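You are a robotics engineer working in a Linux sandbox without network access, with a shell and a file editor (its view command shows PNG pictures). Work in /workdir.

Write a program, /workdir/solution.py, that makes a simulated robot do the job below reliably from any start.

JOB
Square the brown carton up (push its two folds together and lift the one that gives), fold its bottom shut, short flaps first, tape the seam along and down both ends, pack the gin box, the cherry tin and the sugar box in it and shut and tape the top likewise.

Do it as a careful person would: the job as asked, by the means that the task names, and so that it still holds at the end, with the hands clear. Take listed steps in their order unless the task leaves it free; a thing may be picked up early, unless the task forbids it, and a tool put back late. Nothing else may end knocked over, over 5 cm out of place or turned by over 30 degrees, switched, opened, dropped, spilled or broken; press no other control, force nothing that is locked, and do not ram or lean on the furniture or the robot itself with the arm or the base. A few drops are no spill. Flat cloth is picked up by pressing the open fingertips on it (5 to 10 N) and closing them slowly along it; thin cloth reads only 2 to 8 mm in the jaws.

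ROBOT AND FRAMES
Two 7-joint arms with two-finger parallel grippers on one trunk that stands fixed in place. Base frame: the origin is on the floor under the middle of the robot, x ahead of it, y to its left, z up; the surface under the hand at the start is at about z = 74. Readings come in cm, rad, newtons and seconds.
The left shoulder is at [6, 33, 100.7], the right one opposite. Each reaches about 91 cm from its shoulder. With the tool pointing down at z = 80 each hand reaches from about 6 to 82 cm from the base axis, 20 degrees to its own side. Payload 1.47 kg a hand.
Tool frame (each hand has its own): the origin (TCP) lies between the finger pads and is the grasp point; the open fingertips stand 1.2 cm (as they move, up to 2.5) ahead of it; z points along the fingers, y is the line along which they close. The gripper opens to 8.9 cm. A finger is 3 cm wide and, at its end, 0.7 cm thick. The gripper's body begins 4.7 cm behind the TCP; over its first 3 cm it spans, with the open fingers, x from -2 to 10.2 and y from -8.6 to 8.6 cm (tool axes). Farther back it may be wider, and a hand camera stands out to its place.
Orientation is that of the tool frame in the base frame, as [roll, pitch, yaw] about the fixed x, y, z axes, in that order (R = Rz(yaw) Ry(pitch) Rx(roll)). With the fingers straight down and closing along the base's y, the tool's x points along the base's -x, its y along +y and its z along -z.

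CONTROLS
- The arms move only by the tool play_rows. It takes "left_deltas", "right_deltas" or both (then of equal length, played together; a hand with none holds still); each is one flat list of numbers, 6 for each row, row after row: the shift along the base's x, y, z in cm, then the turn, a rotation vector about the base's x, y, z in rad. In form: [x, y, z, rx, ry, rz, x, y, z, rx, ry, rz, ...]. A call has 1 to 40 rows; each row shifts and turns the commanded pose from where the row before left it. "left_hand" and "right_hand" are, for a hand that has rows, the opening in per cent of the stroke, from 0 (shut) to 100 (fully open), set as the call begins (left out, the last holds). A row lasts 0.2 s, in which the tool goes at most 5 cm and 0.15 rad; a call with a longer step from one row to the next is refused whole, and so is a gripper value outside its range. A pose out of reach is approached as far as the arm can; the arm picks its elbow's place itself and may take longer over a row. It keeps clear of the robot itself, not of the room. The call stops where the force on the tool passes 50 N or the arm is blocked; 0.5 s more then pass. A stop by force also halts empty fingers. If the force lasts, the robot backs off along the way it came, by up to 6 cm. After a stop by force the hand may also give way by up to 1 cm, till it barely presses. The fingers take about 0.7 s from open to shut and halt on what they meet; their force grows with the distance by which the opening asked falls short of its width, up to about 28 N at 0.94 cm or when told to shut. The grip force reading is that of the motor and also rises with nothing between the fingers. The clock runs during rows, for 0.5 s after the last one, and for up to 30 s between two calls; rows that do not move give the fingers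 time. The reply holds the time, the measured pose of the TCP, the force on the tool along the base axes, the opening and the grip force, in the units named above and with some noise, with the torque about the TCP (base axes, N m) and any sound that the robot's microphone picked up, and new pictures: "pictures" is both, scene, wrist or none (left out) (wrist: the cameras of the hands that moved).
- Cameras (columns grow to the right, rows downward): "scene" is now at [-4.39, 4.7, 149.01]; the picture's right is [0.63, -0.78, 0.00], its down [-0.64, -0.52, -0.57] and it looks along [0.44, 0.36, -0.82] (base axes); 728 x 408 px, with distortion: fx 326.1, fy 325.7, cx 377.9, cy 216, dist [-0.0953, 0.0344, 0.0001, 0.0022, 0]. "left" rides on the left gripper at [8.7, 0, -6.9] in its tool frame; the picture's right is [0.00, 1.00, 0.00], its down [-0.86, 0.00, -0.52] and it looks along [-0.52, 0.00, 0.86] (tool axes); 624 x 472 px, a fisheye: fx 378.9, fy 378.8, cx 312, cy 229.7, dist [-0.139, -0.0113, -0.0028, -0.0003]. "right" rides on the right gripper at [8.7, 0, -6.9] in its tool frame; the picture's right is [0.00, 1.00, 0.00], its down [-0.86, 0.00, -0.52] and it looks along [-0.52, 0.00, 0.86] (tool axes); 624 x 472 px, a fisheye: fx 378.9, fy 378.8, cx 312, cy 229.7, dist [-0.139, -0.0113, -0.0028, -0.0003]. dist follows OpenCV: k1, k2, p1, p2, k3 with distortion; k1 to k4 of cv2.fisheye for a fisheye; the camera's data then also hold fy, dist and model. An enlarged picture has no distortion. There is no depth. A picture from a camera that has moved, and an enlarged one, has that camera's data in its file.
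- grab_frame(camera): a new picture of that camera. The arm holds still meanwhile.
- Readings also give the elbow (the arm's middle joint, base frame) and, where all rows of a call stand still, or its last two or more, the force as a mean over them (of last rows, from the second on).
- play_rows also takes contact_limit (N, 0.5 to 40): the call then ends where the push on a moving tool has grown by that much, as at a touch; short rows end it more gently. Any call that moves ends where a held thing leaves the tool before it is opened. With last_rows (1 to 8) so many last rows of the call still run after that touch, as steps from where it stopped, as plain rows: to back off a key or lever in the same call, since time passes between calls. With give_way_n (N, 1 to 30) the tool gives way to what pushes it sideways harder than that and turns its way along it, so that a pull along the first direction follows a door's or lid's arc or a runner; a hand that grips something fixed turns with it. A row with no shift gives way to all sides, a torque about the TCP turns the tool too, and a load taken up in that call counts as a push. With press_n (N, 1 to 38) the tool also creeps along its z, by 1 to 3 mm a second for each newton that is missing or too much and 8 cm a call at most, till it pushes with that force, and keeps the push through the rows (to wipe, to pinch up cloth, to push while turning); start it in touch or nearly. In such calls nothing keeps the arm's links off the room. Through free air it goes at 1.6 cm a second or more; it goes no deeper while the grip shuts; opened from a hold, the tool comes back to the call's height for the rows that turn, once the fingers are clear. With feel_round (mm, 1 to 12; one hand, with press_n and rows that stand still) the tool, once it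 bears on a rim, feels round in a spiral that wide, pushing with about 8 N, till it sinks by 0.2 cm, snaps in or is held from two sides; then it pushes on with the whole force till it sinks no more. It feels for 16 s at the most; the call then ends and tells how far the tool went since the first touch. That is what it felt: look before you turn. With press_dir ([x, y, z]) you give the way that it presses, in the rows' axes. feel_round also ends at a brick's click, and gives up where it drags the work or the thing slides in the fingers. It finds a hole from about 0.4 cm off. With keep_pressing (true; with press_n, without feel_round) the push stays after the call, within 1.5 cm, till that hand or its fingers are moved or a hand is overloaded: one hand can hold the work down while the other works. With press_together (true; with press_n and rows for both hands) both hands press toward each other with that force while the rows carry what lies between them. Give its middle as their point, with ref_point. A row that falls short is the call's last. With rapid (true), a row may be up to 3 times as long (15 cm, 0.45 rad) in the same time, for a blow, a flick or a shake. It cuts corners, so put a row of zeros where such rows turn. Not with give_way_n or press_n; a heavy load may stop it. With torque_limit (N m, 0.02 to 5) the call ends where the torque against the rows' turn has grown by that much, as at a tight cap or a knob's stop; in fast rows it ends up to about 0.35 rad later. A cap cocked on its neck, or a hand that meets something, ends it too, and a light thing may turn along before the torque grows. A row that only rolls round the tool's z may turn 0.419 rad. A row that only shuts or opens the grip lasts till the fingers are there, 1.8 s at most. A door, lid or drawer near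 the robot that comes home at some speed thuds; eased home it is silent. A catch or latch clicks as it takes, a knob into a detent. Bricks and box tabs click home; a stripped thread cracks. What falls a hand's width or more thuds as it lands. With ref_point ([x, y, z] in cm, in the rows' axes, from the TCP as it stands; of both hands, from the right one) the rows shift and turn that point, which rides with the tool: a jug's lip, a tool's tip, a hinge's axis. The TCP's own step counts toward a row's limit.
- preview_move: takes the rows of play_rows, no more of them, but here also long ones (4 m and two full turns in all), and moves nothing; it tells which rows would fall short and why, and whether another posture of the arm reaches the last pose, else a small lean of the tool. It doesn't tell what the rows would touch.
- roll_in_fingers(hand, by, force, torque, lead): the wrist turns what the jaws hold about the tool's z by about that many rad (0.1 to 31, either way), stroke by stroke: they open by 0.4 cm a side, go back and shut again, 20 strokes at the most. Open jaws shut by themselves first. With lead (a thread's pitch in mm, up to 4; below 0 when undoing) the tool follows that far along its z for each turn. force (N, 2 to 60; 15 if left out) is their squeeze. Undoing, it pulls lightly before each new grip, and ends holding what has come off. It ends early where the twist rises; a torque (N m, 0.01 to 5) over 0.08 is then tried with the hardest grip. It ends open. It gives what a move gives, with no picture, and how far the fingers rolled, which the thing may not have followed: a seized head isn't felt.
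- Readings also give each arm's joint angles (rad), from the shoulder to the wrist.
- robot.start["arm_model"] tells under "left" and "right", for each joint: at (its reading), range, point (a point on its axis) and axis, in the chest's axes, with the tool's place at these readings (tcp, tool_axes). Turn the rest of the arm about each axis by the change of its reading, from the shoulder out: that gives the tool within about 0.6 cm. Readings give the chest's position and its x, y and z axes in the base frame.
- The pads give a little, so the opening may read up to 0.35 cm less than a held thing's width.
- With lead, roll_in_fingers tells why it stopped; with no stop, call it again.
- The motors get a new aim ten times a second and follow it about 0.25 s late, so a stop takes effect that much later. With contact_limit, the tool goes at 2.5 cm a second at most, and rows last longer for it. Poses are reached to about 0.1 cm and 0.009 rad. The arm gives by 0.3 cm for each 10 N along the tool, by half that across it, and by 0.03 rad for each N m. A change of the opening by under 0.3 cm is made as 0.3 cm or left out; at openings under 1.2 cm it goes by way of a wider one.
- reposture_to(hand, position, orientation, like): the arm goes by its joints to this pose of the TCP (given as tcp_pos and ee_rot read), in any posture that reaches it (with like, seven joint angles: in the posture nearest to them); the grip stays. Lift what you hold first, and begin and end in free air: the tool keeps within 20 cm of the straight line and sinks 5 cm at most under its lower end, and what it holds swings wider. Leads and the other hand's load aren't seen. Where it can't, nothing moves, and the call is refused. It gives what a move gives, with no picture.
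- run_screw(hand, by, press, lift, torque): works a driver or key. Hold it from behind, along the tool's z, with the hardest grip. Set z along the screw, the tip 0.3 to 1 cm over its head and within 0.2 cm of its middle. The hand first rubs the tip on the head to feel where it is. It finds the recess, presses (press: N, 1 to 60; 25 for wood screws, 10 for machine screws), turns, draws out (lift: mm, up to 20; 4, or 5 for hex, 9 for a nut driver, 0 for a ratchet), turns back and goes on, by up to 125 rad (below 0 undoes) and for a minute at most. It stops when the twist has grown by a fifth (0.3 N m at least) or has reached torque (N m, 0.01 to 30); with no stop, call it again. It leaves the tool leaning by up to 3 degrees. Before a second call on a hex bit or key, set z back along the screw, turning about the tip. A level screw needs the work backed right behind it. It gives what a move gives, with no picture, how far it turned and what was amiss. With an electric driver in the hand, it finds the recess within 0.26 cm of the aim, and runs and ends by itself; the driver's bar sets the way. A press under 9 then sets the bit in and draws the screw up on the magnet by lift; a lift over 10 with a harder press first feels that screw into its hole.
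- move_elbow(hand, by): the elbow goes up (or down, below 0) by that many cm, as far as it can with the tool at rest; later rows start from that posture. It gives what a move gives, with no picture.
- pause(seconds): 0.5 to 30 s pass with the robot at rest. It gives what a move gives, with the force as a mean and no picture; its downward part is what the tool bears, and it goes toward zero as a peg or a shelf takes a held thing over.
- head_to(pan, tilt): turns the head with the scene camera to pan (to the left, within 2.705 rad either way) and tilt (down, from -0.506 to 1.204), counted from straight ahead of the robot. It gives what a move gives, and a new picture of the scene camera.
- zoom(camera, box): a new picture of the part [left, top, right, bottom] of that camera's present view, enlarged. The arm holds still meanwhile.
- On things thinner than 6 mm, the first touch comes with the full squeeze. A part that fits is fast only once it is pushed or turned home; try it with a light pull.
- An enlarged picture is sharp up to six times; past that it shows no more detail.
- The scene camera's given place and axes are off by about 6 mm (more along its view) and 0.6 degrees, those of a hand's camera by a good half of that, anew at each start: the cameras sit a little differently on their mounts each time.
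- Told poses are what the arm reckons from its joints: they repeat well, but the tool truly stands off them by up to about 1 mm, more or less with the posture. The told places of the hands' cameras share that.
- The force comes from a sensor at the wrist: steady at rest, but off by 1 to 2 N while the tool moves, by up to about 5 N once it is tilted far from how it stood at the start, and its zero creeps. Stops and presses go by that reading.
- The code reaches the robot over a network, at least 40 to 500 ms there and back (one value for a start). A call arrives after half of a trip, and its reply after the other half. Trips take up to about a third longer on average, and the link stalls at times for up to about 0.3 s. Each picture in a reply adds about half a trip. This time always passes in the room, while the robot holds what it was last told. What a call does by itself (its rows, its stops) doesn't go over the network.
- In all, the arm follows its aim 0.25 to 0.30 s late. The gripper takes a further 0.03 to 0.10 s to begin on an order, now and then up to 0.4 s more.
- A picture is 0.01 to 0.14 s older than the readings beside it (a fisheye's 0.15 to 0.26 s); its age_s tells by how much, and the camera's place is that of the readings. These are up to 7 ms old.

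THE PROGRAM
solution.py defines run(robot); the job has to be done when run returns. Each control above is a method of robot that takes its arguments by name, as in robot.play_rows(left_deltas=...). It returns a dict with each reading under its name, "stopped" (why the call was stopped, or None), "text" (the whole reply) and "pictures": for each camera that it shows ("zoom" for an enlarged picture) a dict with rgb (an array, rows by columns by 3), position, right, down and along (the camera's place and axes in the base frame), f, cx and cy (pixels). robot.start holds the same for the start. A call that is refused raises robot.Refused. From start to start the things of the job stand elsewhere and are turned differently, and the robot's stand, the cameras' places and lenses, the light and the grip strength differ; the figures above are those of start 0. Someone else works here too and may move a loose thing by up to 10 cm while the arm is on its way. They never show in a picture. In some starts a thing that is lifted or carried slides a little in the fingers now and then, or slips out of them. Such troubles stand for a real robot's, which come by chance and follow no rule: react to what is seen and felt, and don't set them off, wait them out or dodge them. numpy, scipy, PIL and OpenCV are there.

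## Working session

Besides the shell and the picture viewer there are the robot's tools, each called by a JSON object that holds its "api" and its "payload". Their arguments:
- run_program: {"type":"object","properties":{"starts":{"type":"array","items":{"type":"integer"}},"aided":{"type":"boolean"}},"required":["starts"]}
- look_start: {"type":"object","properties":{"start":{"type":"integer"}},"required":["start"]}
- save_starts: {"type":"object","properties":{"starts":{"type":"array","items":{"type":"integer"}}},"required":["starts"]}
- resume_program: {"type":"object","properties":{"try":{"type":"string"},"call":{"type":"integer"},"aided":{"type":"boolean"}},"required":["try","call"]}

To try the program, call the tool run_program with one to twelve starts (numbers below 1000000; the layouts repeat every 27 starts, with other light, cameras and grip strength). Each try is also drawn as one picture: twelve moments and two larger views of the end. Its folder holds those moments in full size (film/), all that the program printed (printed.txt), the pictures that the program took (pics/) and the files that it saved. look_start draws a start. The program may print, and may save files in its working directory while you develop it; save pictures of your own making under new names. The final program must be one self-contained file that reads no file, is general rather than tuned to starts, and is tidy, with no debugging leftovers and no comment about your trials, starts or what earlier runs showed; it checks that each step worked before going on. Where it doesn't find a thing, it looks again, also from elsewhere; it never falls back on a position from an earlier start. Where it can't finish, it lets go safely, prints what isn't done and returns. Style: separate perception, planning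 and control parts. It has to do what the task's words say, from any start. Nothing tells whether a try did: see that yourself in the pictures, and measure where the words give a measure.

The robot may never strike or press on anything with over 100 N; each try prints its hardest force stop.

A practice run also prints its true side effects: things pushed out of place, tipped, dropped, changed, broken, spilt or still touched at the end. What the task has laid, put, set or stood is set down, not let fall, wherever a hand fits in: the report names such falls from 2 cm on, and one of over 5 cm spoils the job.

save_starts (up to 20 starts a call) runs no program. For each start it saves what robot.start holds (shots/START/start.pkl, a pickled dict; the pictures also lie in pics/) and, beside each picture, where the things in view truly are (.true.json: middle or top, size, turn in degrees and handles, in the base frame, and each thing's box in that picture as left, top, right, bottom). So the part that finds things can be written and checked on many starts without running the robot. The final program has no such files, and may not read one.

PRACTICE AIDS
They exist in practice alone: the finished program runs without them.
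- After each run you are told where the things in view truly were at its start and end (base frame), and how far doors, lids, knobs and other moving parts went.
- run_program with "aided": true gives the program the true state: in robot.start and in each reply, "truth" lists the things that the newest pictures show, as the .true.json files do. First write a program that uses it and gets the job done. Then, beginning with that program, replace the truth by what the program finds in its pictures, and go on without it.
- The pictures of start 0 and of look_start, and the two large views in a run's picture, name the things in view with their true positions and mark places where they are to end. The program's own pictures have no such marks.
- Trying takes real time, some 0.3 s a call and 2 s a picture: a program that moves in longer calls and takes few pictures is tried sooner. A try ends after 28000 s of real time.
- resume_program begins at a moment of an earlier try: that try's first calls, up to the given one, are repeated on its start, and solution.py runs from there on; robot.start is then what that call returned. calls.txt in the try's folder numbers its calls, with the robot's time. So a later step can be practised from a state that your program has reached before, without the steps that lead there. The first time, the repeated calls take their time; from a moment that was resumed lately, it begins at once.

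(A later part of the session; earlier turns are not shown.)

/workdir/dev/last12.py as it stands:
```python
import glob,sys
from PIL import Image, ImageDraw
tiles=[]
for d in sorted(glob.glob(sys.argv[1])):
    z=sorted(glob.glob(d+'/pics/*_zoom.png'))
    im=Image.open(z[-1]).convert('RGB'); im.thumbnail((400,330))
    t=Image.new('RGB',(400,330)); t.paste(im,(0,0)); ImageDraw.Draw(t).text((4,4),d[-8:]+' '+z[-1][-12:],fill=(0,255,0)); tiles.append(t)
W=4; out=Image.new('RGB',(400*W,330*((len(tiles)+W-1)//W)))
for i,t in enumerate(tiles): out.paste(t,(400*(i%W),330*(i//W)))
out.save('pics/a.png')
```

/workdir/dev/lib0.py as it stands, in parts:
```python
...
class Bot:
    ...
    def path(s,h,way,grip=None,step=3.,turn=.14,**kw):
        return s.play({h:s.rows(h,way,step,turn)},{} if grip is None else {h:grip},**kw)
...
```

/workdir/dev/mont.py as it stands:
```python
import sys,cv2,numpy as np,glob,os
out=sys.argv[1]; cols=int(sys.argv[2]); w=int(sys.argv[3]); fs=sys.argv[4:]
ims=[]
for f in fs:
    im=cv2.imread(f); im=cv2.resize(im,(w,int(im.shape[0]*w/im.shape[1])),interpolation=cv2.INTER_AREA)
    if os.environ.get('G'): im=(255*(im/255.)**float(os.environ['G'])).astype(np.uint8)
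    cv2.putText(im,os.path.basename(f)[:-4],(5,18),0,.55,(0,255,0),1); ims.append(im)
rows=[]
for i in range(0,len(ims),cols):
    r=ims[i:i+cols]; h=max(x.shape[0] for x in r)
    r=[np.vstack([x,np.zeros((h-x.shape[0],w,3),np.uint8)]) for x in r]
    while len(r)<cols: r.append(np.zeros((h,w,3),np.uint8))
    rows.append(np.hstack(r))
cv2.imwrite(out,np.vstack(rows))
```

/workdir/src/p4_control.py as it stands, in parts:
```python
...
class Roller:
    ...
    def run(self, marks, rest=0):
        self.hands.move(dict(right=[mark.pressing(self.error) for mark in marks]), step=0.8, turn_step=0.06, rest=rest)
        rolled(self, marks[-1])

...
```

View /workdir/pics/a.png

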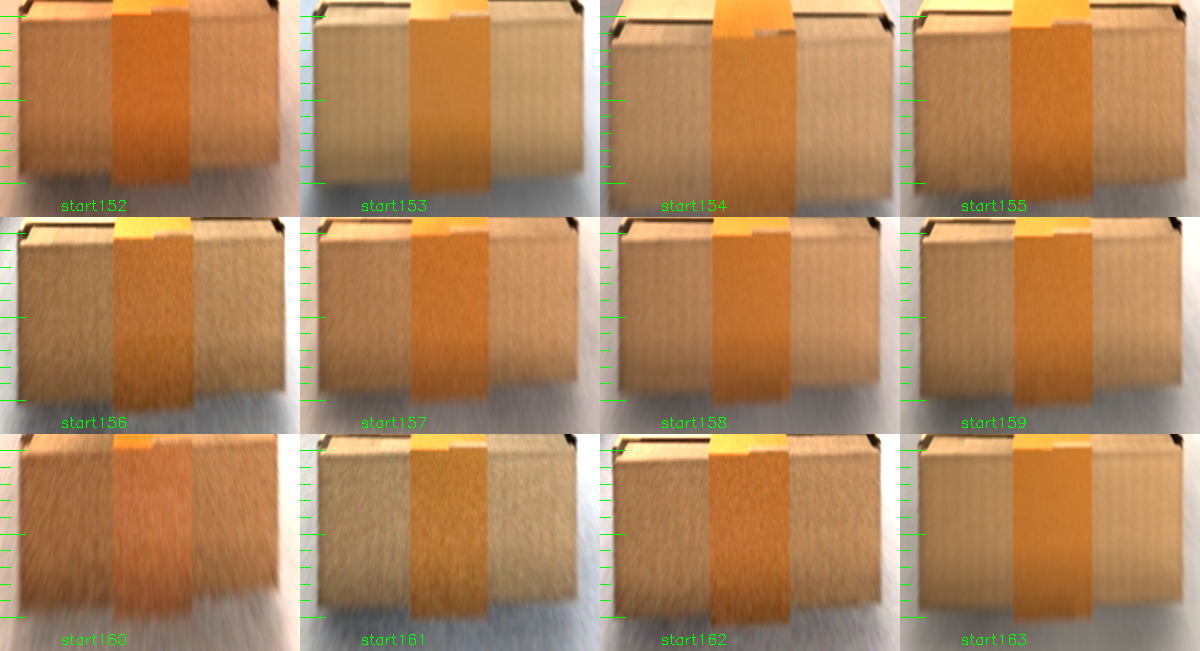

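View /workdir/pics/b.png

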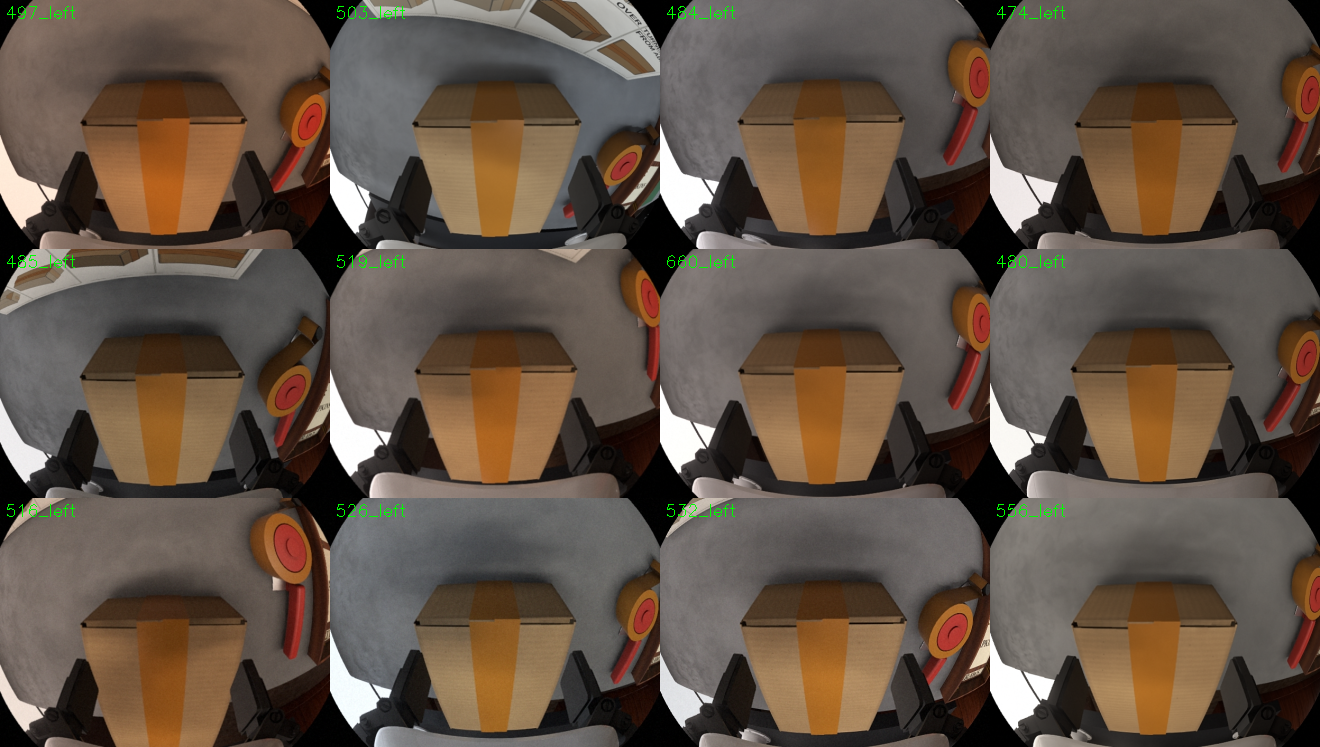

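{"api": "run_program", "payload": {"starts": [164,165,166,179,180,181,182,183,184,185,186,187], "aided": false}}

```text
start 164: the program ran to its end; ended at 905 s after 412 calls; force stops 0; side effects: none; picture: runs/089_start164/film.png
truly, at the start (base frame, cm): gin box middle [69.2, 39.9, 75.7], turned 172.0 degrees; brown carton inside top [52.3, 11.2, 82.3], turned -97.0 degrees; cherry tin middle [54.4, 35.3, 76.0], turned 61.0 degrees; sugar box middle [44.2, 34.0, 75.7], turned -68.0 degrees; brown carton back bottom flap middle [45.6, -4.1, 75.1], turned to 0.0 degrees (shut 90.0, open 0.0); brown carton back wall middle [54.7, -5.2, 75.1], turned to 178.0 degrees (shut 90.0, open 0.0); brown carton front bottom flap middle [47.6, 11.8, 74.2], turned to 0.0 degrees (shut 90.0, open 0.0); brown carton left bottom flap middle [48.5, 15.7, 74.8], turned to 0.0 degrees (shut 90.0, open 0.0); brown carton left wall middle [57.2, 14.6, 74.8], turned to 2.0 degrees (shut 90.0, open 0.0); brown carton back top flap middle [63.7, -6.4, 75.1], turned to 0.0 degrees (shut 90.0, open 0.0); brown carton front top flap middle [65.7, 9.5, 74.2], turned to 0.0 degrees (shut 90.0, open 0.0); brown carton left top flap middle [65.9, 13.5, 74.8], turned to 0.0 degrees (shut 90.0, open 0.0); red tape gun middle [61.3, -26.1, 76.9], turned 5.0 degrees
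truly, at the end (base frame, cm): brown carton middle [49.7, 14.0, 79.2], turned 2.0 degrees; gin box middle [51.2, 4.8, 76.4], turned -128.0 degrees; brown carton inside top [50.0, 5.9, 74.8], turned 2.0 degrees; cherry tin middle [58.1, 3.9, 76.7], turned -83.0 degrees; sugar box middle [43.7, 7.7, 76.5], turned -43.0 degrees
truly, parts that move: brown carton back bottom flap turns from 90 (shut) to 0 (open) degrees: 0 at the start, 0 to 90.3 on the way, 90 at the end; brown carton back wall turns from 90 (shut) to 0 (open) degrees: 178 at the start, 45 to 178 on the way, 91.1 at the end; brown carton front bottom flap turns from 90 (shut) to 0 (open) degrees: 0 at the start, -0.5 to 90.3 on the way, 90 at the end; brown carton left bottom flap turns from 90 (shut) to 0 (open) degrees: 0 at the start, 0 to 151.8 on the way, 89.7 at the end; brown carton left wall turns from 90 (shut) to 0 (open) degrees: 2 at the start, 2 to 135 on the way, 88.9 at the end; brown carton back top flap turns from 90 (shut) to 0 (open) degrees: 0 at the start, -0.2 to 90.3 on the way, 90.1 at the end; brown carton front top flap turns from 90 (shut) to 0 (open) degrees: 0 at the start, 0 to 90.3 on the way, 90.2 at the end; brown carton left top flap turns from 90 (shut) to 0 (open) degrees: 0 at the start, 0 to 124.9 on the way, 89.9 at the end
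Beginning a step anew: a move did not get to its end: stopped in row 7 (right hand): the held thing left the tool; the commanded pose is now the measured one.
The carton is packed, and taped at its bottom and its top.

start 165: the program ran to its end; ended at 757 s after 410 calls; force stops 0; side effects: none; picture: runs/089_start165/film.png
truly, at the start (base frame, cm): gin box middle [68.7, 42.1, 75.7], turned -120.0 degrees; brown carton inside top [44.7, 23.1, 82.3], turned -85.0 degrees; cherry tin middle [44.6, 50.3, 76.0], turned 150.0 degrees; sugar box middle [52.0, 41.1, 75.7], turned -178.0 degrees; brown carton back bottom flap middle [41.4, 6.8, 75.1], turned to 0.0 degrees (shut 90.0, open 0.0); brown carton back wall middle [50.5, 7.6, 75.1], turned to 178.0 degrees (shut 90.0, open 0.0); brown carton left bottom flap middle [40.1, 26.8, 74.8], turned to 0.0 degrees (shut 90.0, open 0.0); brown carton front bottom flap middle [40.1, 22.7, 74.2], turned to 0.0 degrees (shut 90.0, open 0.0); brown carton back top flap middle [59.6, 8.3, 75.1], turned to 0.0 degrees (shut 90.0, open 0.0); brown carton left wall middle [48.8, 27.5, 74.8], turned to 2.0 degrees (shut 90.0, open 0.0); brown carton front top flap middle [58.3, 24.3, 74.2], turned to 0.0 degrees (shut 90.0, open 0.0); brown carton left top flap middle [57.6, 28.2, 74.8], turned to 0.0 degrees (shut 90.0, open 0.0)
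truly, at the end (base frame, cm): brown carton middle [49.6, 13.9, 79.2], turned 1.0 degrees; gin box middle [49.1, 5.2, 76.4], turned 136.0 degrees; brown carton inside top [49.8, 5.8, 74.8], turned 1.0 degrees; cherry tin middle [42.6, 3.3, 76.7], turned -102.0 degrees; sugar box middle [56.6, 8.8, 76.5], turned 47.0 degrees
truly, parts that move: brown carton back bottom flap turns from 90 (shut) to 0 (open) degrees: 0 at the start, 0 to 90.3 on the way, 90 at the end; brown carton back wall turns from 90 (shut) to 0 (open) degrees: 178 at the start, 45 to 178 on the way, 91 at the end; brown carton left bottom flap turns from 90 (shut) to 0 (open) degrees: 0 at the start, 0 to 152.7 on the way, 89.7 at the end; brown carton front bottom flap turns from 90 (shut) to 0 (open) degrees: 0 at the start, 0 to 90.3 on the way, 90 at the end; brown carton back top flap turns from 90 (shut) to 0 (open) degrees: 0 at the start, -0.2 to 90.3 on the way, 90.2 at the end; brown carton left wall turns from 90 (shut) to 0 (open) degrees: 2 at the start, 2 to 135 on the way, 89 at the end; brown carton front top flap turns from 90 (shut) to 0 (open) degrees: 0 at the start, 0 to 90.3 on the way, 90.3 at the end; brown carton left top flap turns from 90 (shut) to 0 (open) degrees: 0 at the start, 0 to 124.7 on the way, 90 at the end
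The carton is packed, and taped at its bottom and its top.

start 166: the program ran to its end; ended at 1022 s after 566 calls; force stops 0; side effects: none; picture: runs/089_start166/film.png
truly, at the start (base frame, cm): gin box middle [64.6, 34.8, 75.7], turned 17.0 degrees; brown carton inside top [56.7, 15.1, 82.3], turned -116.0 degrees; cherry tin middle [65.5, 46.1, 76.0], turned 95.0 degrees; sugar box middle [44.1, 42.2, 75.7], turned 45.0 degrees; brown carton back wall middle [53.7, -1.3, 75.1], turned to 178.0 degrees (shut 90.0, open 0.0); brown carton back bottom flap middle [45.5, 2.7, 75.1], turned to 0.0 degrees (shut 90.0, open 0.0); brown carton right bottom flap middle [44.1, -1.1, 74.5], turned to -0.0 degrees (shut 90.0, open 0.0); brown carton back top flap middle [61.9, -5.2, 75.1], turned to 0.0 degrees (shut 90.0, open 0.0); brown carton front bottom flap middle [52.5, 17.1, 74.2], turned to 0.0 degrees (shut 90.0, open 0.0); brown carton left wall middle [62.4, 16.7, 74.8], turned to 2.0 degrees (shut 90.0, open 0.0); brown carton left bottom flap middle [54.6, 20.6, 74.8], turned to 0.0 degrees (shut 90.0, open 0.0); brown carton front top flap middle [68.9, 9.2, 74.2], turned to 0.0 degrees (shut 90.0, open 0.0); brown carton left top flap middle [70.3, 12.9, 74.8], turned to 0.0 degrees (shut 90.0, open 0.0); red tape gun middle [62.7, -20.4, 76.9], turned 10.0 degrees; leaflet middle [90.7, 2.9, 87.3], turned -91.0 degrees
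truly, at the end (base frame, cm): brown carton middle [49.7, 13.7, 79.2], turned 2.0 degrees; gin box middle [49.2, 4.7, 76.4], turned 136.0 degrees; brown carton inside top [49.9, 5.5, 74.8], turned 2.0 degrees; cherry tin middle [42.3, 2.8, 76.7], turned -153.0 degrees; sugar box middle [56.6, 8.6, 76.5], turned 46.0 degrees
truly, parts that move: brown carton back wall turns from 90 (shut) to 0 (open) degrees: 178 at the start, 45 to 178 on the way, 91.1 at the end; brown carton back bottom flap turns from 90 (shut) to 0 (open) degrees: 0 at the start, -1.1 to 90.3 on the way, 90 at the end; brown carton right bottom flap turns from 90 (shut) to 0 (open) degrees: -0 at the start, -0 to 153.2 on the way, 89.7 at the end; brown carton back top flap turns from 90 (shut) to 0 (open) degrees: 0 at the start, -0.4 to 90.3 on the way, 90.1 at the end; brown carton front bottom flap turns from 90 (shut) to 0 (open) degrees: 0 at the start, -1 to 90.3 on the way, 90 at the end; brown carton left wall turns from 90 (shut) to 0 (open) degrees: 2 at the start, 2 to 135 on the way, 88.9 at the end; brown carton left bottom flap turns from 90 (shut) to 0 (open) degrees: 0 at the start, 0 to 151.9 on the way, 89.7 at the end; brown carton front top flap turns from 90 (shut) to 0 (open) degrees: 0 at the start, -0.1 to 90.3 on the way, 90.2 at the end
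Beginning a step anew: a move did not get to its end: stopped in row 5 (left hand): the held thing left the tool; the commanded pose is now the measured one.
Beginning a step anew: a move did not get to its end: stopped (right hand): the held thing left the tool; the commanded pose is now the measured one.
Beginning a step anew: a move did not get to its end: stopped (right hand): the held thing left the tool; the commanded pose is now the measured one.
Beginning a step anew: the tape gun does not stay in its place.
Beginning a step anew: the tape gun is not between the fingers.
Beginning a step anew: something is in the way of a hand.
The carton is packed, and taped at its bottom and its top.

start 179: the program ran to its end; ended at 915 s after 476 calls; force stops 0; side effects: none; picture: runs/089_start179/film.png
truly, at the start (base frame, cm): brown carton middle [50.8, 13.4, 74.2], turned -75.0 degrees; gin box middle [72.8, 44.0, 75.7], turned -76.0 degrees; brown carton inside top [46.5, 12.3, 82.3], turned -75.0 degrees; cherry tin middle [44.6, 40.4, 76.0], turned 13.0 degrees; sugar box middle [44.5, 32.6, 75.7], turned -3.0 degrees; brown carton back bottom flap middle [46.1, -4.4, 75.1], turned to 0.0 degrees (shut 90.0, open 0.0); brown carton front bottom flap middle [41.9, 11.0, 74.2], turned to 0.0 degrees (shut 90.0, open 0.0); brown carton left bottom flap middle [41.3, 15.0, 74.8], turned to 0.0 degrees (shut 90.0, open 0.0); brown carton back wall middle [54.9, -2.0, 75.1], turned to 178.0 degrees (shut 90.0, open 0.0); brown carton left wall middle [49.7, 17.3, 74.8], turned to 2.0 degrees (shut 90.0, open 0.0); brown carton back top flap middle [63.8, 0.4, 75.1], turned to 0.0 degrees (shut 90.0, open 0.0); brown carton front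 top flap middle [59.6, 15.8, 74.2], turned to 0.0 degrees (shut 90.0, open 0.0); brown carton left top flap middle [58.1, 19.6, 74.8], turned to 0.0 degrees (shut 90.0, open 0.0); red tape gun middle [58.6, -20.3, 76.9], turned 3.0 degrees
truly, at the end (base frame, cm): brown carton middle [49.4, 14.0, 79.2], turned 2.0 degrees; gin box middle [48.8, 5.4, 76.4], turned 135.0 degrees; brown carton inside top [49.6, 5.9, 74.8], turned 2.0 degrees; cherry tin middle [42.0, 3.3, 76.7], turned 115.0 degrees; sugar box middle [56.2, 9.0, 76.5], turned -133.0 degrees; brown carton front top flap middle [49.5, 11.0, 87.0], turned to 48.3 degrees (shut 90.0, open 0.0)
truly, parts that move: brown carton back bottom flap turns from 90 (shut) to 0 (open) degrees: 0 at the start, 0 to 90.3 on the way, 90 at the end; brown carton front bottom flap turns from 90 (shut) to 0 (open) degrees: 0 at the start, -0.2 to 90.3 on the way, 90 at the end; brown carton left bottom flap turns from 90 (shut) to 0 (open) degrees: 0 at the start, 0 to 150.3 on the way, 89.7 at the end; brown carton back wall turns from 90 (shut) to 0 (open) degrees: 178 at the start, 45 to 178 on the way, 91.1 at the end; brown carton left wall turns from 90 (shut) to 0 (open) degrees: 2 at the start, 2 to 135 on the way, 88.9 at the end; brown carton back top flap turns from 90 (shut) to 0 (open) degrees: 0 at the start, -0.2 to 87.4 on the way, 46.2 at the end; brown carton front top flap turns from 90 (shut) to 0 (open) degrees: 0 at the start, -0.1 to 88.5 on the way, 48.3 at the end; brown carton left top flap turns from 90 (shut) to 0 (open) degrees: 0 at the start, 0 to 123 on the way, 87.9 at the end
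Beginning a step anew: a move did not get to its end: stopped in row 8 (right hand): the held thing left the tool; the commanded pose is now the measured one.
Beginning a step anew: something is in the way of a hand.
Beginning a step anew: a move did not get to its end: stopped in row 4 (right hand): the held thing left the tool; the commanded pose is now the measured one.
Beginning a step anew: there is no getting at the handle of the tape gun.
Beginning a step anew: the right arm has no posture for its next move.
Beginning a step anew: the right arm has no posture for its next move.
Beginning a step anew: the right arm has no posture for its next move.
Beginning a step anew: the right arm has no posture for its next move.
Beginning a step anew: the right arm has no posture for its next move.
Beginning a step anew: the right arm has no posture for its next move.
Beginning a step anew: the right arm has no posture for its next move.
Giving up taping its top: the right arm has no posture for its next move.
Not done: taping its top; putting the tape gun back; taking the hands away.

start 180: the program ran to its end; ended at 836 s after 417 calls; force stops 0; side effects: none; picture: runs/089_start180/film.png
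truly, at the start (base frame, cm): brown carton middle [37.8, 24.4, 74.2], turned -92.0 degrees; gin box middle [58.6, 54.4, 75.7], turned 1.0 degrees; brown carton inside top [33.4, 24.6, 82.3], turned -92.0 degrees; cherry tin middle [39.1, 51.5, 76.0], turned -19.0 degrees; sugar box middle [28.7, 46.4, 75.7], turned 6.0 degrees; brown carton back top flap middle [46.3, 8.0, 75.1], turned to 0.0 degrees (shut 90.0, open 0.0); red tape gun middle [47.4, -10.5, 76.9], turned -19.0 degrees; brown carton back wall middle [37.2, 8.4, 75.1], turned to 178.0 degrees (shut 90.0, open 0.0); brown carton back bottom flap middle [28.0, 8.8, 75.1], turned to 0.0 degrees (shut 90.0, open 0.0); brown carton front top flap middle [47.0, 24.0, 74.2], turned to 0.0 degrees (shut 90.0, open 0.0); leaflet middle [75.3, 16.8, 87.3], turned -89.0 degrees; brown carton left top flap middle [46.7, 28.0, 74.8], turned to 0.0 degrees (shut 90.0, open 0.0); brown carton left wall middle [38.0, 28.4, 74.8], turned to 2.0 degrees (shut 90.0, open 0.0); brown carton front bottom flap middle [28.7, 24.8, 74.2], turned to 0.0 degrees (shut 90.0, open 0.0); brown carton left bottom flap middle [29.3, 28.8, 74.8], turned to 0.0 degrees (shut 90.0, open 0.0)
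truly, at the end (base frame, cm): brown carton middle [43.6, 21.6, 79.2], turned 14.0 degrees; gin box middle [46.1, 14.4, 76.4], turned -32.0 degrees; brown carton inside top [45.6, 13.7, 74.8], turned 14.0 degrees; cherry tin middle [52.2, 18.1, 76.7], turned -77.0 degrees; sugar box middle [39.9, 9.3, 76.5], turned 60.0 degrees; brown carton left top flap middle [37.8, 11.8, 83.9], turned to 89.9 degrees (shut 90.0, open 0.0); brown carton front top flap middle [44.6, 17.7, 84.3], turned to 90.2 degrees (shut 90.0, open 0.0); brown carton left wall middle [33.9, 10.7, 79.2], turned to 88.9 degrees (shut 90.0, open 0.0)
truly, parts that move: brown carton back top flap turns from 90 (shut) to 0 (open) degrees: 0 at the start, -0.4 to 90.3 on the way, 90.1 at the end; brown carton back wall turns from 90 (shut) to 0 (open) degrees: 178 at the start, 45 to 178 on the way, 91.1 at the end; brown carton back bottom flap turns from 90 (shut) to 0 (open) degrees: 0 at the start, 0 to 90.3 on the way, 90 at the end; brown carton front top flap turns from 90 (shut) to 0 (open) degrees: 0 at the start, 0 to 90.3 on the way, 90.2 at the end; brown carton left top flap turns from 90 (shut) to 0 (open) degrees: 0 at the start, 0 to 125.5 on the way, 89.9 at the end; brown carton left wall turns from 90 (shut) to 0 (open) degrees: 2 at the start, 2 to 135 on the way, 88.9 at the end; brown carton front bottom flap turns from 90 (shut) to 0 (open) degrees: 0 at the start, -0.2 to 90.3 on the way, 90 at the end; brown carton left bottom flap turns from 90 (shut) to 0 (open) degrees: 0 at the start, 0 to 152.2 on the way, 89.7 at the end
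The carton is packed, and taped at its bottom and its top.

start 181: the program ran to its end; ended at 759 s after 407 calls; force stops 0; side effects: none; picture: runs/089_start181/film.png
truly, at the start (base frame, cm): brown carton middle [64.7, 11.1, 74.2], turned -90.0 degrees; gin box middle [75.1, 27.7, 75.7], turned -3.0 degrees; brown carton inside top [60.2, 11.1, 82.3], turned -90.0 degrees; cherry tin middle [63.4, 34.1, 76.0], turned 168.0 degrees; sugar box middle [50.2, 28.2, 75.7], turned 70.0 degrees; brown carton back bottom flap middle [55.7, -5.0, 75.1], turned to 0.0 degrees (shut 90.0, open 0.0); brown carton back wall middle [64.8, -4.9, 75.1], turned to 178.0 degrees (shut 90.0, open 0.0); brown carton front bottom flap middle [55.6, 11.0, 74.2], turned to 0.0 degrees (shut 90.0, open 0.0); red tape gun middle [65.2, -22.7, 76.9], turned -12.0 degrees; brown carton left bottom flap middle [55.9, 15.0, 74.8], turned to 0.0 degrees (shut 90.0, open 0.0); brown carton back top flap middle [73.9, -4.8, 75.1], turned to 0.0 degrees (shut 90.0, open 0.0); brown carton left wall middle [64.7, 15.1, 74.8], turned to 2.0 degrees (shut 90.0, open 0.0); brown carton left top flap middle [73.4, 15.2, 74.8], turned to 0.0 degrees (shut 90.0, open 0.0); brown carton front top flap middle [73.8, 11.1, 74.2], turned to 0.0 degrees (shut 90.0, open 0.0)
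truly, at the end (base frame, cm): brown carton middle [54.1, 12.1, 79.2], turned -3.0 degrees; gin box middle [53.2, 2.7, 76.4], turned 131.0 degrees; brown carton inside top [53.7, 3.9, 74.8], turned -3.0 degrees; cherry tin middle [46.2, 1.5, 76.7], turned -89.0 degrees; sugar box middle [60.8, 6.0, 76.5], turned 42.0 degrees
truly, parts that move: brown carton back bottom flap turns from 90 (shut) to 0 (open) degrees: 0 at the start, 0 to 90.3 on the way, 90 at the end; brown carton back wall turns from 90 (shut) to 0 (open) degrees: 178 at the start, 45 to 178 on the way, 91.1 at the end; brown carton front bottom flap turns from 90 (shut) to 0 (open) degrees: 0 at the start, 0 to 90.3 on the way, 90 at the end; brown carton left bottom flap turns from 90 (shut) to 0 (open) degrees: 0 at the start, 0 to 151.4 on the way, 89.7 at the end; brown carton back top flap turns from 90 (shut) to 0 (open) degrees: 0 at the start, 0 to 90.3 on the way, 90.1 at the end; brown carton left wall turns from 90 (shut) to 0 (open) degrees: 2 at the start, 2 to 135 on the way, 88.9 at the end; brown carton left top flap turns from 90 (shut) to 0 (open) degrees: 0 at the start, 0 to 125.9 on the way, 89.9 at the end; brown carton front top flap turns from 90 (shut) to 0 (open) degrees: 0 at the start, 0 to 90.3 on the way, 90.2 at the end
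The carton is packed, and taped at its bottom and its top.

start 182: the program ran to its end; ended at 818 s after 423 calls; force stops 0; side effects: none; picture: runs/089_start182/film.png
truly, at the start (base frame, cm): brown carton middle [56.8, 16.0, 74.2], turned -90.0 degrees; gin box middle [68.8, 40.5, 75.7], turned -85.0 degrees; brown carton inside top [52.3, 16.0, 82.3], turned -90.0 degrees; cherry tin middle [59.5, 36.7, 76.0], turned -126.0 degrees; sugar box middle [41.7, 36.4, 75.7], turned 83.0 degrees; brown carton back wall middle [56.8, 0.0, 75.1], turned to 178.0 degrees (shut 90.0, open 0.0); brown carton back bottom flap middle [47.7, 0.0, 75.1], turned to 0.0 degrees (shut 90.0, open 0.0); brown carton back top flap middle [65.9, 0.0, 75.1], turned to 0.0 degrees (shut 90.0, open 0.0); brown carton front bottom flap middle [47.7, 16.0, 74.2], turned to 0.0 degrees (shut 90.0, open 0.0); brown carton front top flap middle [65.9, 16.0, 74.2], turned to 0.0 degrees (shut 90.0, open 0.0); brown carton left wall middle [56.8, 20.0, 74.8], turned to 2.0 degrees (shut 90.0, open 0.0); red tape gun middle [61.7, -21.8, 76.9], turned -2.0 degrees; brown carton left bottom flap middle [48.0, 20.0, 74.8], turned to 0.0 degrees (shut 90.0, open 0.0); brown carton left top flap middle [65.5, 20.0, 74.8], turned to 0.0 degrees (shut 90.0, open 0.0); leaflet middle [96.2, 8.0, 87.3], turned -90.0 degrees
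truly, at the end (base frame, cm): brown carton middle [49.8, 14.0, 79.2], turned 2.0 degrees; gin box middle [49.3, 5.2, 76.4], turned 135.0 degrees; brown carton inside top [50.0, 5.8, 74.8], turned 2.0 degrees; cherry tin middle [42.7, 3.1, 76.7], turned -18.0 degrees; sugar box middle [56.8, 8.9, 76.5], turned 48.0 degrees
truly, parts that move: brown carton back wall turns from 90 (shut) to 0 (open) degrees: 178 at the start, 45 to 178 on the way, 91 at the end; brown carton back bottom flap turns from 90 (shut) to 0 (open) degrees: 0 at the start, -1.5 to 90.3 on the way, 90 at the end; brown carton back top flap turns from 90 (shut) to 0 (open) degrees: 0 at the start, -0.4 to 90.3 on the way, 90.1 at the end; brown carton front bottom flap turns from 90 (shut) to 0 (open) degrees: 0 at the start, -1.5 to 90.3 on the way, 90 at the end; brown carton front top flap turns from 90 (shut) to 0 (open) degrees: 0 at the start, 0 to 90.3 on the way, 90.2 at the end; brown carton left wall turns from 90 (shut) to 0 (open) degrees: 2 at the start, 2 to 135 on the way, 89 at the end; brown carton left bottom flap turns from 90 (shut) to 0 (open) degrees: 0 at the start, 0 to 150.4 on the way, 89.7 at the end; brown carton left top flap turns from 90 (shut) to 0 (open) degrees: 0 at the start, 0 to 124 on the way, 89.9 at the end
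The carton is packed, and taped at its bottom and its top.

start 183: the program ran to its end; ended at 891 s after 411 calls; force stops 0; side effects: none; picture: runs/089_start183/film.png
truly, at the start (base frame, cm): brown carton middle [40.7, 19.7, 74.2], turned -98.0 degrees; gin box middle [62.6, 33.8, 75.7], turned -96.0 degrees; brown carton inside top [36.3, 20.3, 82.3], turned -98.0 degrees; cherry tin middle [50.6, 44.9, 76.0], turned -48.0 degrees; sugar box middle [39.5, 46.9, 75.7], turned -95.0 degrees; brown carton back top flap middle [47.6, 2.7, 75.1], turned to 0.0 degrees (shut 90.0, open 0.0); brown carton back wall middle [38.6, 3.9, 75.1], turned to 178.0 degrees (shut 90.0, open 0.0); brown carton back bottom flap middle [29.5, 5.1, 75.1], turned to 0.0 degrees (shut 90.0, open 0.0); red tape gun middle [52.9, -17.4, 76.9], turned 14.0 degrees; brown carton front top flap middle [49.8, 18.5, 74.2], turned to 0.0 degrees (shut 90.0, open 0.0); brown carton left bottom flap middle [32.6, 24.9, 74.8], turned to 0.0 degrees (shut 90.0, open 0.0); brown carton left top flap middle [49.9, 22.5, 74.8], turned to 0.0 degrees (shut 90.0, open 0.0); brown carton left wall middle [41.2, 23.7, 74.8], turned to 2.0 degrees (shut 90.0, open 0.0); brown carton front bottom flap middle [31.7, 20.9, 74.2], turned to 0.0 degrees (shut 90.0, open 0.0); leaflet middle [79.8, 17.4, 87.3], turned -87.0 degrees
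truly, at the end (base frame, cm): brown carton middle [49.8, 14.0, 79.2], turned 2.0 degrees; gin box middle [48.7, 5.1, 76.4], turned 136.0 degrees; brown carton inside top [50.0, 5.8, 74.8], turned 2.0 degrees; cherry tin middle [42.4, 3.2, 76.7], turned 63.0 degrees; sugar box middle [56.1, 8.6, 76.5], turned -132.0 degrees
truly, parts that move: brown carton back top flap turns from 90 (shut) to 0 (open) degrees: 0 at the start, -0.3 to 90.3 on the way, 90.1 at the end; brown carton back wall turns from 90 (shut) to 0 (open) degrees: 178 at the start, 45 to 178 on the way, 91.1 at the end; brown carton back bottom flap turns from 90 (shut) to 0 (open) degrees: 0 at the start, 0 to 90.3 on the way, 90 at the end; brown carton front top flap turns from 90 (shut) to 0 (open) degrees: 0 at the start, 0 to 90.3 on the way, 90.2 at the end; brown carton left bottom flap turns from 90 (shut) to 0 (open) degrees: 0 at the start, 0 to 153.7 on the way, 89.7 at the end; brown carton left top flap turns from 90 (shut) to 0 (open) degrees: 0 at the start, 0 to 124.9 on the way, 89.9 at the end; brown carton left wall turns from 90 (shut) to 0 (open) degrees: 2 at the start, 2 to 135 on the way, 88.9 at the end; brown carton front bottom flap turns from 90 (shut) to 0 (open) degrees: 0 at the start, -0.2 to 90.3 on the way, 90 at the end
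Beginning a step anew: a move did not get to its end: stopped in row 4 (left hand): the held thing left the tool; the commanded pose is now the measured one.
The carton is packed, and taped at its bottom and its top.

start 184: the program ran to its end; ended at 1303 s after 633 calls; force stops 0; side effects: none; picture: runs/089_start184/film.png
truly, at the start (base frame, cm): gin box middle [81.8, 39.1, 75.7], turned 148.0 degrees; brown carton inside top [60.3, 8.8, 82.3], turned -113.0 degrees; cherry tin middle [69.3, 29.3, 76.0], turned -41.0 degrees; sugar box middle [57.8, 37.4, 75.7], turned 75.0 degrees; brown carton back bottom flap middle [49.9, -4.2, 75.1], turned to 0.0 degrees (shut 90.0, open 0.0); brown carton right bottom flap middle [48.7, -8.1, 74.5], turned to -0.0 degrees (shut 90.0, open 0.0); brown carton back wall middle [58.3, -7.7, 75.1], turned to 178.0 degrees (shut 90.0, open 0.0); brown carton back top flap middle [66.8, -11.2, 75.1], turned to 0.0 degrees (shut 90.0, open 0.0); brown carton front bottom flap middle [56.0, 10.5, 74.2], turned to 0.0 degrees (shut 90.0, open 0.0); brown carton left bottom flap middle [57.9, 14.1, 74.8], turned to 0.0 degrees (shut 90.0, open 0.0); brown carton left wall middle [66.0, 10.8, 74.8], turned to 2.0 degrees (shut 90.0, open 0.0); brown carton front top flap middle [72.9, 3.6, 74.2], turned to 0.0 degrees (shut 90.0, open 0.0); brown carton left top flap middle [74.1, 7.4, 74.8], turned to 0.0 degrees (shut 90.0, open 0.0); red tape gun middle [72.5, -25.6, 76.9], turned 15.0 degrees
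truly, at the end (base frame, cm): brown carton middle [53.9, 12.2, 79.2], turned -3.0 degrees; gin box middle [54.6, 4.6, 76.4], turned 131.0 degrees; brown carton inside top [53.5, 4.0, 74.8], turned -3.0 degrees; cherry tin middle [61.6, 6.0, 76.7], turned -118.0 degrees; sugar box middle [47.0, 1.2, 76.5], turned -138.0 degrees
truly, parts that move: brown carton back bottom flap turns from 90 (shut) to 0 (open) degrees: 0 at the start, 0 to 90.3 on the way, 90 at the end; brown carton right bottom flap turns from 90 (shut) to 0 (open) degrees: -0 at the start, -0 to 149.1 on the way, 89.7 at the end; brown carton back wall turns from 90 (shut) to 0 (open) degrees: 178 at the start, 45 to 178 on the way, 91.1 at the end; brown carton back top flap turns from 90 (shut) to 0 (open) degrees: 0 at the start, -0.5 to 90.3 on the way, 90.1 at the end; brown carton front bottom flap turns from 90 (shut) to 0 (open) degrees: 0 at the start, 0 to 90.3 on the way, 90 at the end; brown carton left bottom flap turns from 90 (shut) to 0 (open) degrees: 0 at the start, 0 to 149.4 on the way, 89.7 at the end; brown carton left wall turns from 90 (shut) to 0 (open) degrees: 2 at the start, 2 to 135 on the way, 88.9 at the end; brown carton front top flap turns from 90 (shut) to 0 (open) degrees: 0 at the start, -1.2 to 90.3 on the way, 90.2 at the end
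Beginning a step anew: a move did not get to its end: stopped in row 8 (right hand): the held thing left the tool; the commanded pose is now the measured one.
Beginning a step anew: the strip is not all there.
Beginning a step anew: a move did not get to its end: stopped in row 12 (right hand): the held thing left the tool; the commanded pose is now the measured one.
Beginning a step anew: the tape gun does not lie flat in the open.
Beginning a step anew: the tape gun does not lie flat in the open.
The carton is packed, and taped at its bottom and its top.

start 185: the program ran to its end; ended at 882 s after 423 calls; force stops 0; side effects: none; picture: runs/089_start185/film.png
truly, at the start (base frame, cm): brown carton middle [52.1, 14.8, 74.2], turned -72.0 degrees; gin box middle [68.7, 44.6, 75.7], turned 0.0 degrees; brown carton inside top [47.9, 13.5, 82.3], turned -72.0 degrees; cherry tin middle [61.0, 33.6, 76.0], turned -21.0 degrees; sugar box middle [46.9, 39.0, 75.7], turned -117.0 degrees; brown carton back bottom flap middle [48.2, -3.2, 75.1], turned to 0.0 degrees (shut 90.0, open 0.0); brown carton front bottom flap middle [43.4, 12.1, 74.2], turned to 0.0 degrees (shut 90.0, open 0.0); brown carton back wall middle [56.9, -0.4, 75.1], turned to 178.0 degrees (shut 90.0, open 0.0); brown carton left bottom flap middle [42.6, 16.0, 74.8], turned to 0.0 degrees (shut 90.0, open 0.0); brown carton left wall middle [50.9, 18.6, 74.8], turned to 2.0 degrees (shut 90.0, open 0.0); brown carton back top flap middle [65.6, 2.3, 75.1], turned to 0.0 degrees (shut 90.0, open 0.0); brown carton front top flap middle [60.8, 17.6, 74.2], turned to 0.0 degrees (shut 90.0, open 0.0); brown carton left top flap middle [59.2, 21.3, 74.8], turned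 to 0.0 degrees (shut 90.0, open 0.0); red tape gun middle [65.0, -20.9, 76.9], turned -6.0 degrees
truly, at the end (base frame, cm): brown carton middle [49.9, 13.8, 79.2], turned 1.0 degrees; gin box middle [49.3, 4.7, 76.4], turned 135.0 degrees; brown carton inside top [50.1, 5.6, 74.8], turned 1.0 degrees; cherry tin middle [42.8, 2.8, 76.7], turned 87.0 degrees; sugar box middle [56.7, 8.3, 76.5], turned -134.0 degrees
truly, parts that move: brown carton back bottom flap turns from 90 (shut) to 0 (open) degrees: 0 at the start, 0 to 90.3 on the way, 90 at the end; brown carton front bottom flap turns from 90 (shut) to 0 (open) degrees: 0 at the start, -0.3 to 90.3 on the way, 90 at the end; brown carton back wall turns from 90 (shut) to 0 (open) degrees: 178 at the start, 45 to 178 on the way, 91.1 at the end; brown carton left bottom flap turns from 90 (shut) to 0 (open) degrees: 0 at the start, 0 to 151.7 on the way, 89.7 at the end; brown carton left wall turns from 90 (shut) to 0 (open) degrees: 2 at the start, 2 to 135 on the way, 88.9 at the end; brown carton back top flap turns from 90 (shut) to 0 (open) degrees: 0 at the start, -0.4 to 90.3 on the way, 90.1 at the end; brown carton front top flap turns from 90 (shut) to 0 (open) degrees: 0 at the start, 0 to 90.3 on the way, 90.2 at the end; brown carton left top flap turns from 90 (shut) to 0 (open) degrees: 0 at the start, 0 to 124.5 on the way, 89.9 at the end
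The carton is packed, and taped at its bottom and its top.

start 186: the program ran to its end; ended at 729 s after 395 calls; force stops 0; side effects: none; picture: runs/089_start186/film.png
truly, at the start (base frame, cm): gin box middle [71.2, 32.1, 75.7], turned 87.0 degrees; brown carton inside top [44.8, 17.3, 82.3], turned -94.0 degrees; cherry tin middle [53.3, 45.3, 76.0], turned -72.0 degrees; sugar box middle [42.8, 37.3, 75.7], turned 25.0 degrees; brown carton back top flap middle [57.2, 0.3, 75.1], turned to 0.0 degrees (shut 90.0, open 0.0); brown carton back wall middle [48.1, 1.0, 75.1], turned to 178.0 degrees (shut 90.0, open 0.0); brown carton back bottom flap middle [39.0, 1.6, 75.1], turned to 0.0 degrees (shut 90.0, open 0.0); brown carton front top flap middle [58.4, 16.3, 74.2], turned to 0.0 degrees (shut 90.0, open 0.0); brown carton left top flap middle [58.3, 20.3, 74.8], turned to 0.0 degrees (shut 90.0, open 0.0); brown carton left wall middle [49.5, 20.9, 74.8], turned to 2.0 degrees (shut 90.0, open 0.0); brown carton front bottom flap middle [40.1, 17.6, 74.2], turned to 0.0 degrees (shut 90.0, open 0.0); brown carton left bottom flap middle [40.8, 21.6, 74.8], turned to 0.0 degrees (shut 90.0, open 0.0); red tape gun middle [58.4, -21.5, 76.9], turned -11.0 degrees; leaflet middle [91.7, 9.0, 87.3], turned -90.0 degrees
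truly, at the end (base frame, cm): brown carton middle [49.8, 13.6, 79.2], turned 3.0 degrees; gin box middle [49.4, 4.6, 76.4], turned -44.0 degrees; brown carton inside top [50.2, 5.4, 74.8], turned 3.0 degrees; cherry tin middle [42.5, 2.3, 76.7], turned 37.0 degrees; sugar box middle [56.8, 8.5, 76.5], turned -132.0 degrees
truly, parts that move: brown carton back top flap turns from 90 (shut) to 0 (open) degrees: 0 at the start, -0.2 to 90.3 on the way, 90.1 at the end; brown carton back wall turns from 90 (shut) to 0 (open) degrees: 178 at the start, 45 to 178 on the way, 91 at the end; brown carton back bottom flap turns from 90 (shut) to 0 (open) degrees: 0 at the start, -0.9 to 90.3 on the way, 90 at the end; brown carton front top flap turns from 90 (shut) to 0 (open) degrees: 0 at the start, 0 to 90.3 on the way, 90.2 at the end; brown carton left top flap turns from 90 (shut) to 0 (open) degrees: 0 at the start, 0 to 122.3 on the way, 89.9 at the end; brown carton left wall turns from 90 (shut) to 0 (open) degrees: 2 at the start, 2 to 135 on the way, 89 at the end; brown carton front bottom flap turns from 90 (shut) to 0 (open) degrees: 0 at the start, -0.7 to 90.3 on the way, 90 at the end; brown carton left bottom flap turns from 90 (shut) to 0 (open) degrees: 0 at the start, 0 to 150.3 on the way, 89.7 at the end
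The carton is packed, and taped at its bottom and its top.

start 187: the program ran to its end; ended at 903 s after 456 calls; force stops 0; side effects: none; picture: runs/089_start187/film.png
truly, at the start (base frame, cm): gin box middle [84.0, 43.7, 75.7], turned 23.0 degrees; brown carton inside top [56.1, 14.5, 82.3], turned -91.0 degrees; cherry tin middle [71.9, 36.9, 76.0], turned -160.0 degrees; sugar box middle [61.1, 35.5, 75.7], turned -170.0 degrees; brown carton back bottom flap middle [51.1, -1.4, 75.1], turned to 0.0 degrees (shut 90.0, open 0.0); brown carton back wall middle [60.3, -1.6, 75.1], turned to 178.0 degrees (shut 90.0, open 0.0); brown carton front bottom flap middle [51.4, 14.5, 74.2], turned to 0.0 degrees (shut 90.0, open 0.0); brown carton left bottom flap middle [51.9, 18.5, 74.8], turned to 0.0 degrees (shut 90.0, open 0.0); brown carton back top flap middle [69.4, -1.8, 75.1], turned to 0.0 degrees (shut 90.0, open 0.0); brown carton left wall middle [60.6, 18.4, 74.8], turned to 2.0 degrees (shut 90.0, open 0.0)
truly, at the end (base frame, cm): brown carton middle [59.4, 7.2, 79.2], turned -9.0 degrees; gin box middle [57.3, -1.6, 76.4], turned 124.0 degrees; brown carton inside top [58.0, -0.9, 74.8], turned -9.0 degrees; cherry tin middle [50.0, -2.2, 76.7], turned -64.0 degrees; sugar box middle [65.2, 0.7, 76.5], turned 36.0 degrees
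truly, parts that move: brown carton back bottom flap turns from 90 (shut) to 0 (open) degrees: 0 at the start, 0 to 90.3 on the way, 90 at the end; brown carton back wall turns from 90 (shut) to 0 (open) degrees: 178 at the start, 45 to 178 on the way, 91.1 at the end; brown carton front bottom flap turns from 90 (shut) to 0 (open) degrees: 0 at the start, 0 to 90.3 on the way, 90 at the end; brown carton left bottom flap turns from 90 (shut) to 0 (open) degrees: 0 at the start, 0 to 149.4 on the way, 89.7 at the end; brown carton back top flap turns from 90 (shut) to 0 (open) degrees: 0 at the start, -0.4 to 90.3 on the way, 90.1 at the end; brown carton left wall turns from 90 (shut) to 0 (open) degrees: 2 at the start, 2 to 135 on the way, 88.9 at the end; brown carton left top flap turns from 90 (shut) to 0 (open) degrees: 0 at the start, 0 to 121.2 on the way, 89.9 at the end; brown carton front top flap turns from 90 (shut) to 0 (open) degrees: 0 at the start, -1.2 to 90.3 on the way, 90.2 at the end
The carton is packed, and taped at its bottom and its top.
```

```bash
cd /workdir && cp solution.py /tmp/solution_089.py && d=runs/089_start179; echo $(ls $d/pics | grep png | sed 's/.png//' | awk -F_ '$1>130' | tr '\n' ' ' | sed 's/_zoom/z/g; s/_right/R/g; s/_left/L/g'); cd $d/pics; python3 ../../../dev/mont.py ../../../pics/a.png 6 266 $(ls *.png | awk -F_ '$1>385' | head -30); sed -n '365,476p' ../calls.txt | awk '{printf "%s:%s ",$1,substr($4,1,4)}'
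```

```text
132R 144R 154z 155z 158z 166z 170z 174R 176z 207R 218R 226z 238R 281z 282z 296R 297z 300z 308z 316z 324z 329z 332L 344L 350z 356L 358z 361L 367z 370L 372z 376L 382z 387L 389z 393L 399z 404L 408z 415z 418z 425z 429z 436z 438z 441z 457z 459z 471z 475R 485R 496z 499R 501z 504z 505z 508z 511z 514z 517z 520z 523z 526z
365:play 366:play 367:zoom 368:repo 369:repo 370:zoom 371:play 372:play 373:paus 374:play 375:play 376:zoom 377:play 378:repo 379:repo 380:zoom 381:play 382:play 383:play 384:play 385:play 386:play 387:zoom 388:repo 389:zoom 390:repo 391:repo 392:zoom 393:play 394:play 395:play 396:play 397:play 398:play 399:play 400:play 401:paus 402:play 403:play 404:play 405:repo 406:repo 407:zoom 408:repo 409:zoom 410:play 411:play 412:play 413:play 414:play 415:play 416:paus 417:play 418:play 419:repo 420:zoom 421:repo 422:repo 423:play 424:grab 425:play 426:play 427:play 428:play 429:play 430:play 431:play 432:play 433:play 434:grab 435:play 436:prev 437:play 438:play 439:play 440:play 441:play 442:play 443:repo 444:zoom 445:repo 446:play 447:grab 448:repo 449:zoom 450:play 451:play 452:zoom 453:zoom 454:play 455:play 456:zoom 457:play 458:play 459:zoom 460:play 461:play 462:zoom 463:play 464:play 465:zoom 466:play 467:play 468:zoom 469:play 470:play 471:zoom 472:play 473:play 474:zoom 475:play 476:play 
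```

View /workdir/pics/a.png

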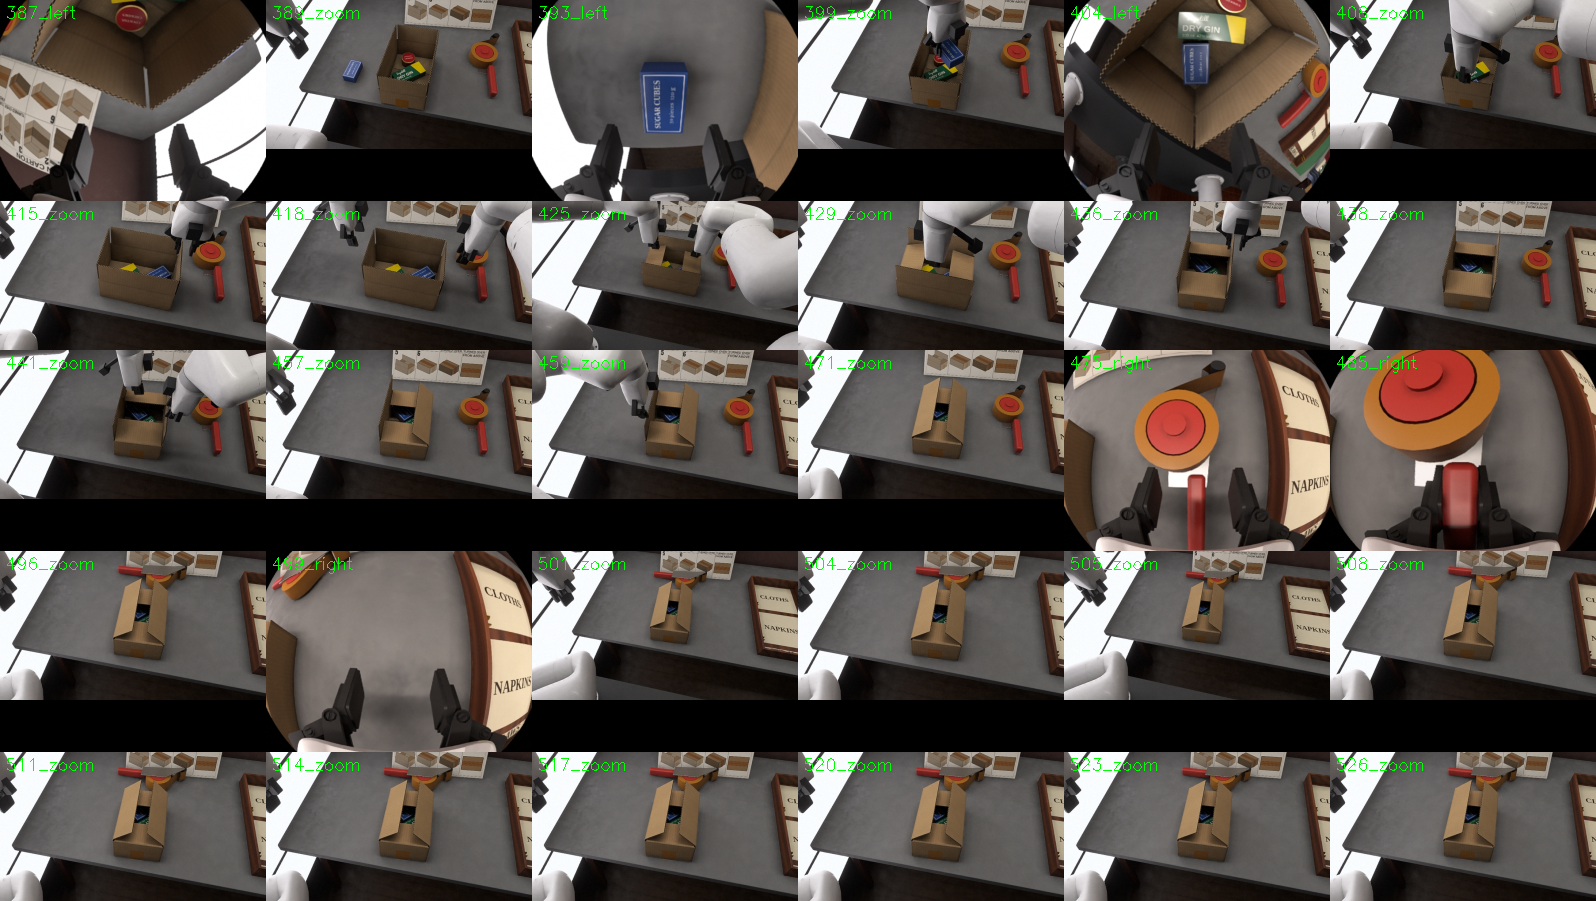

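```bash
cd /workdir && d=runs/089_start184; echo $(ls $d/pics | grep png | sed 's/.png//' | awk -F_ '$1>130' | tr '\n' ' ' | sed 's/_zoom/z/g; s/_right/R/g; s/_left/L/g'); python3 dev/last12.py 'runs/089_*'; python3 - <<'E'
from PIL import Image
im=Image.open('/workdir/pics/a.png'); o=Image.new('RGB',(1600,678))
for r in range(3): o.paste(im.crop((0,330*r,1600,330*r+226)),(0,226*r))
o.save('/workdir/pics/a.png')
E
python3 - <<'E'
import glob,os,subprocess
z=sorted(glob.glob('runs/089_start184/pics/*_zoom.png')); n=[int(os.path.basename(f)[:3]) for f in z]
fs=[z[i+1] for i in range(len(n)-1) if n[i]>150 and n[i+1]==n[i]+1]
subprocess.run(['python3','dev/mont.py','pics/b.png','3','520']+fs)
E
```

```text
131R 144R 152z 166R 209z 210z 222R 223z 227z 235z 242z 250z 253z 257L 273L 288L 295z 300L 303z 306L 312z 318L 320z 324L 330z 336L 339z 346z 350z 356z 361z 369z 371z 374z 390z 392z 404z 408R 419R 426z 431R 434z 438R 446R 454z 466R 502z 503z 515z 519R 532R 538z 542R 545z 555z 558z 562R 565z 574z 577z 580R 583z 592z 613R 625R 633z 641R 676z 677z 690R
```

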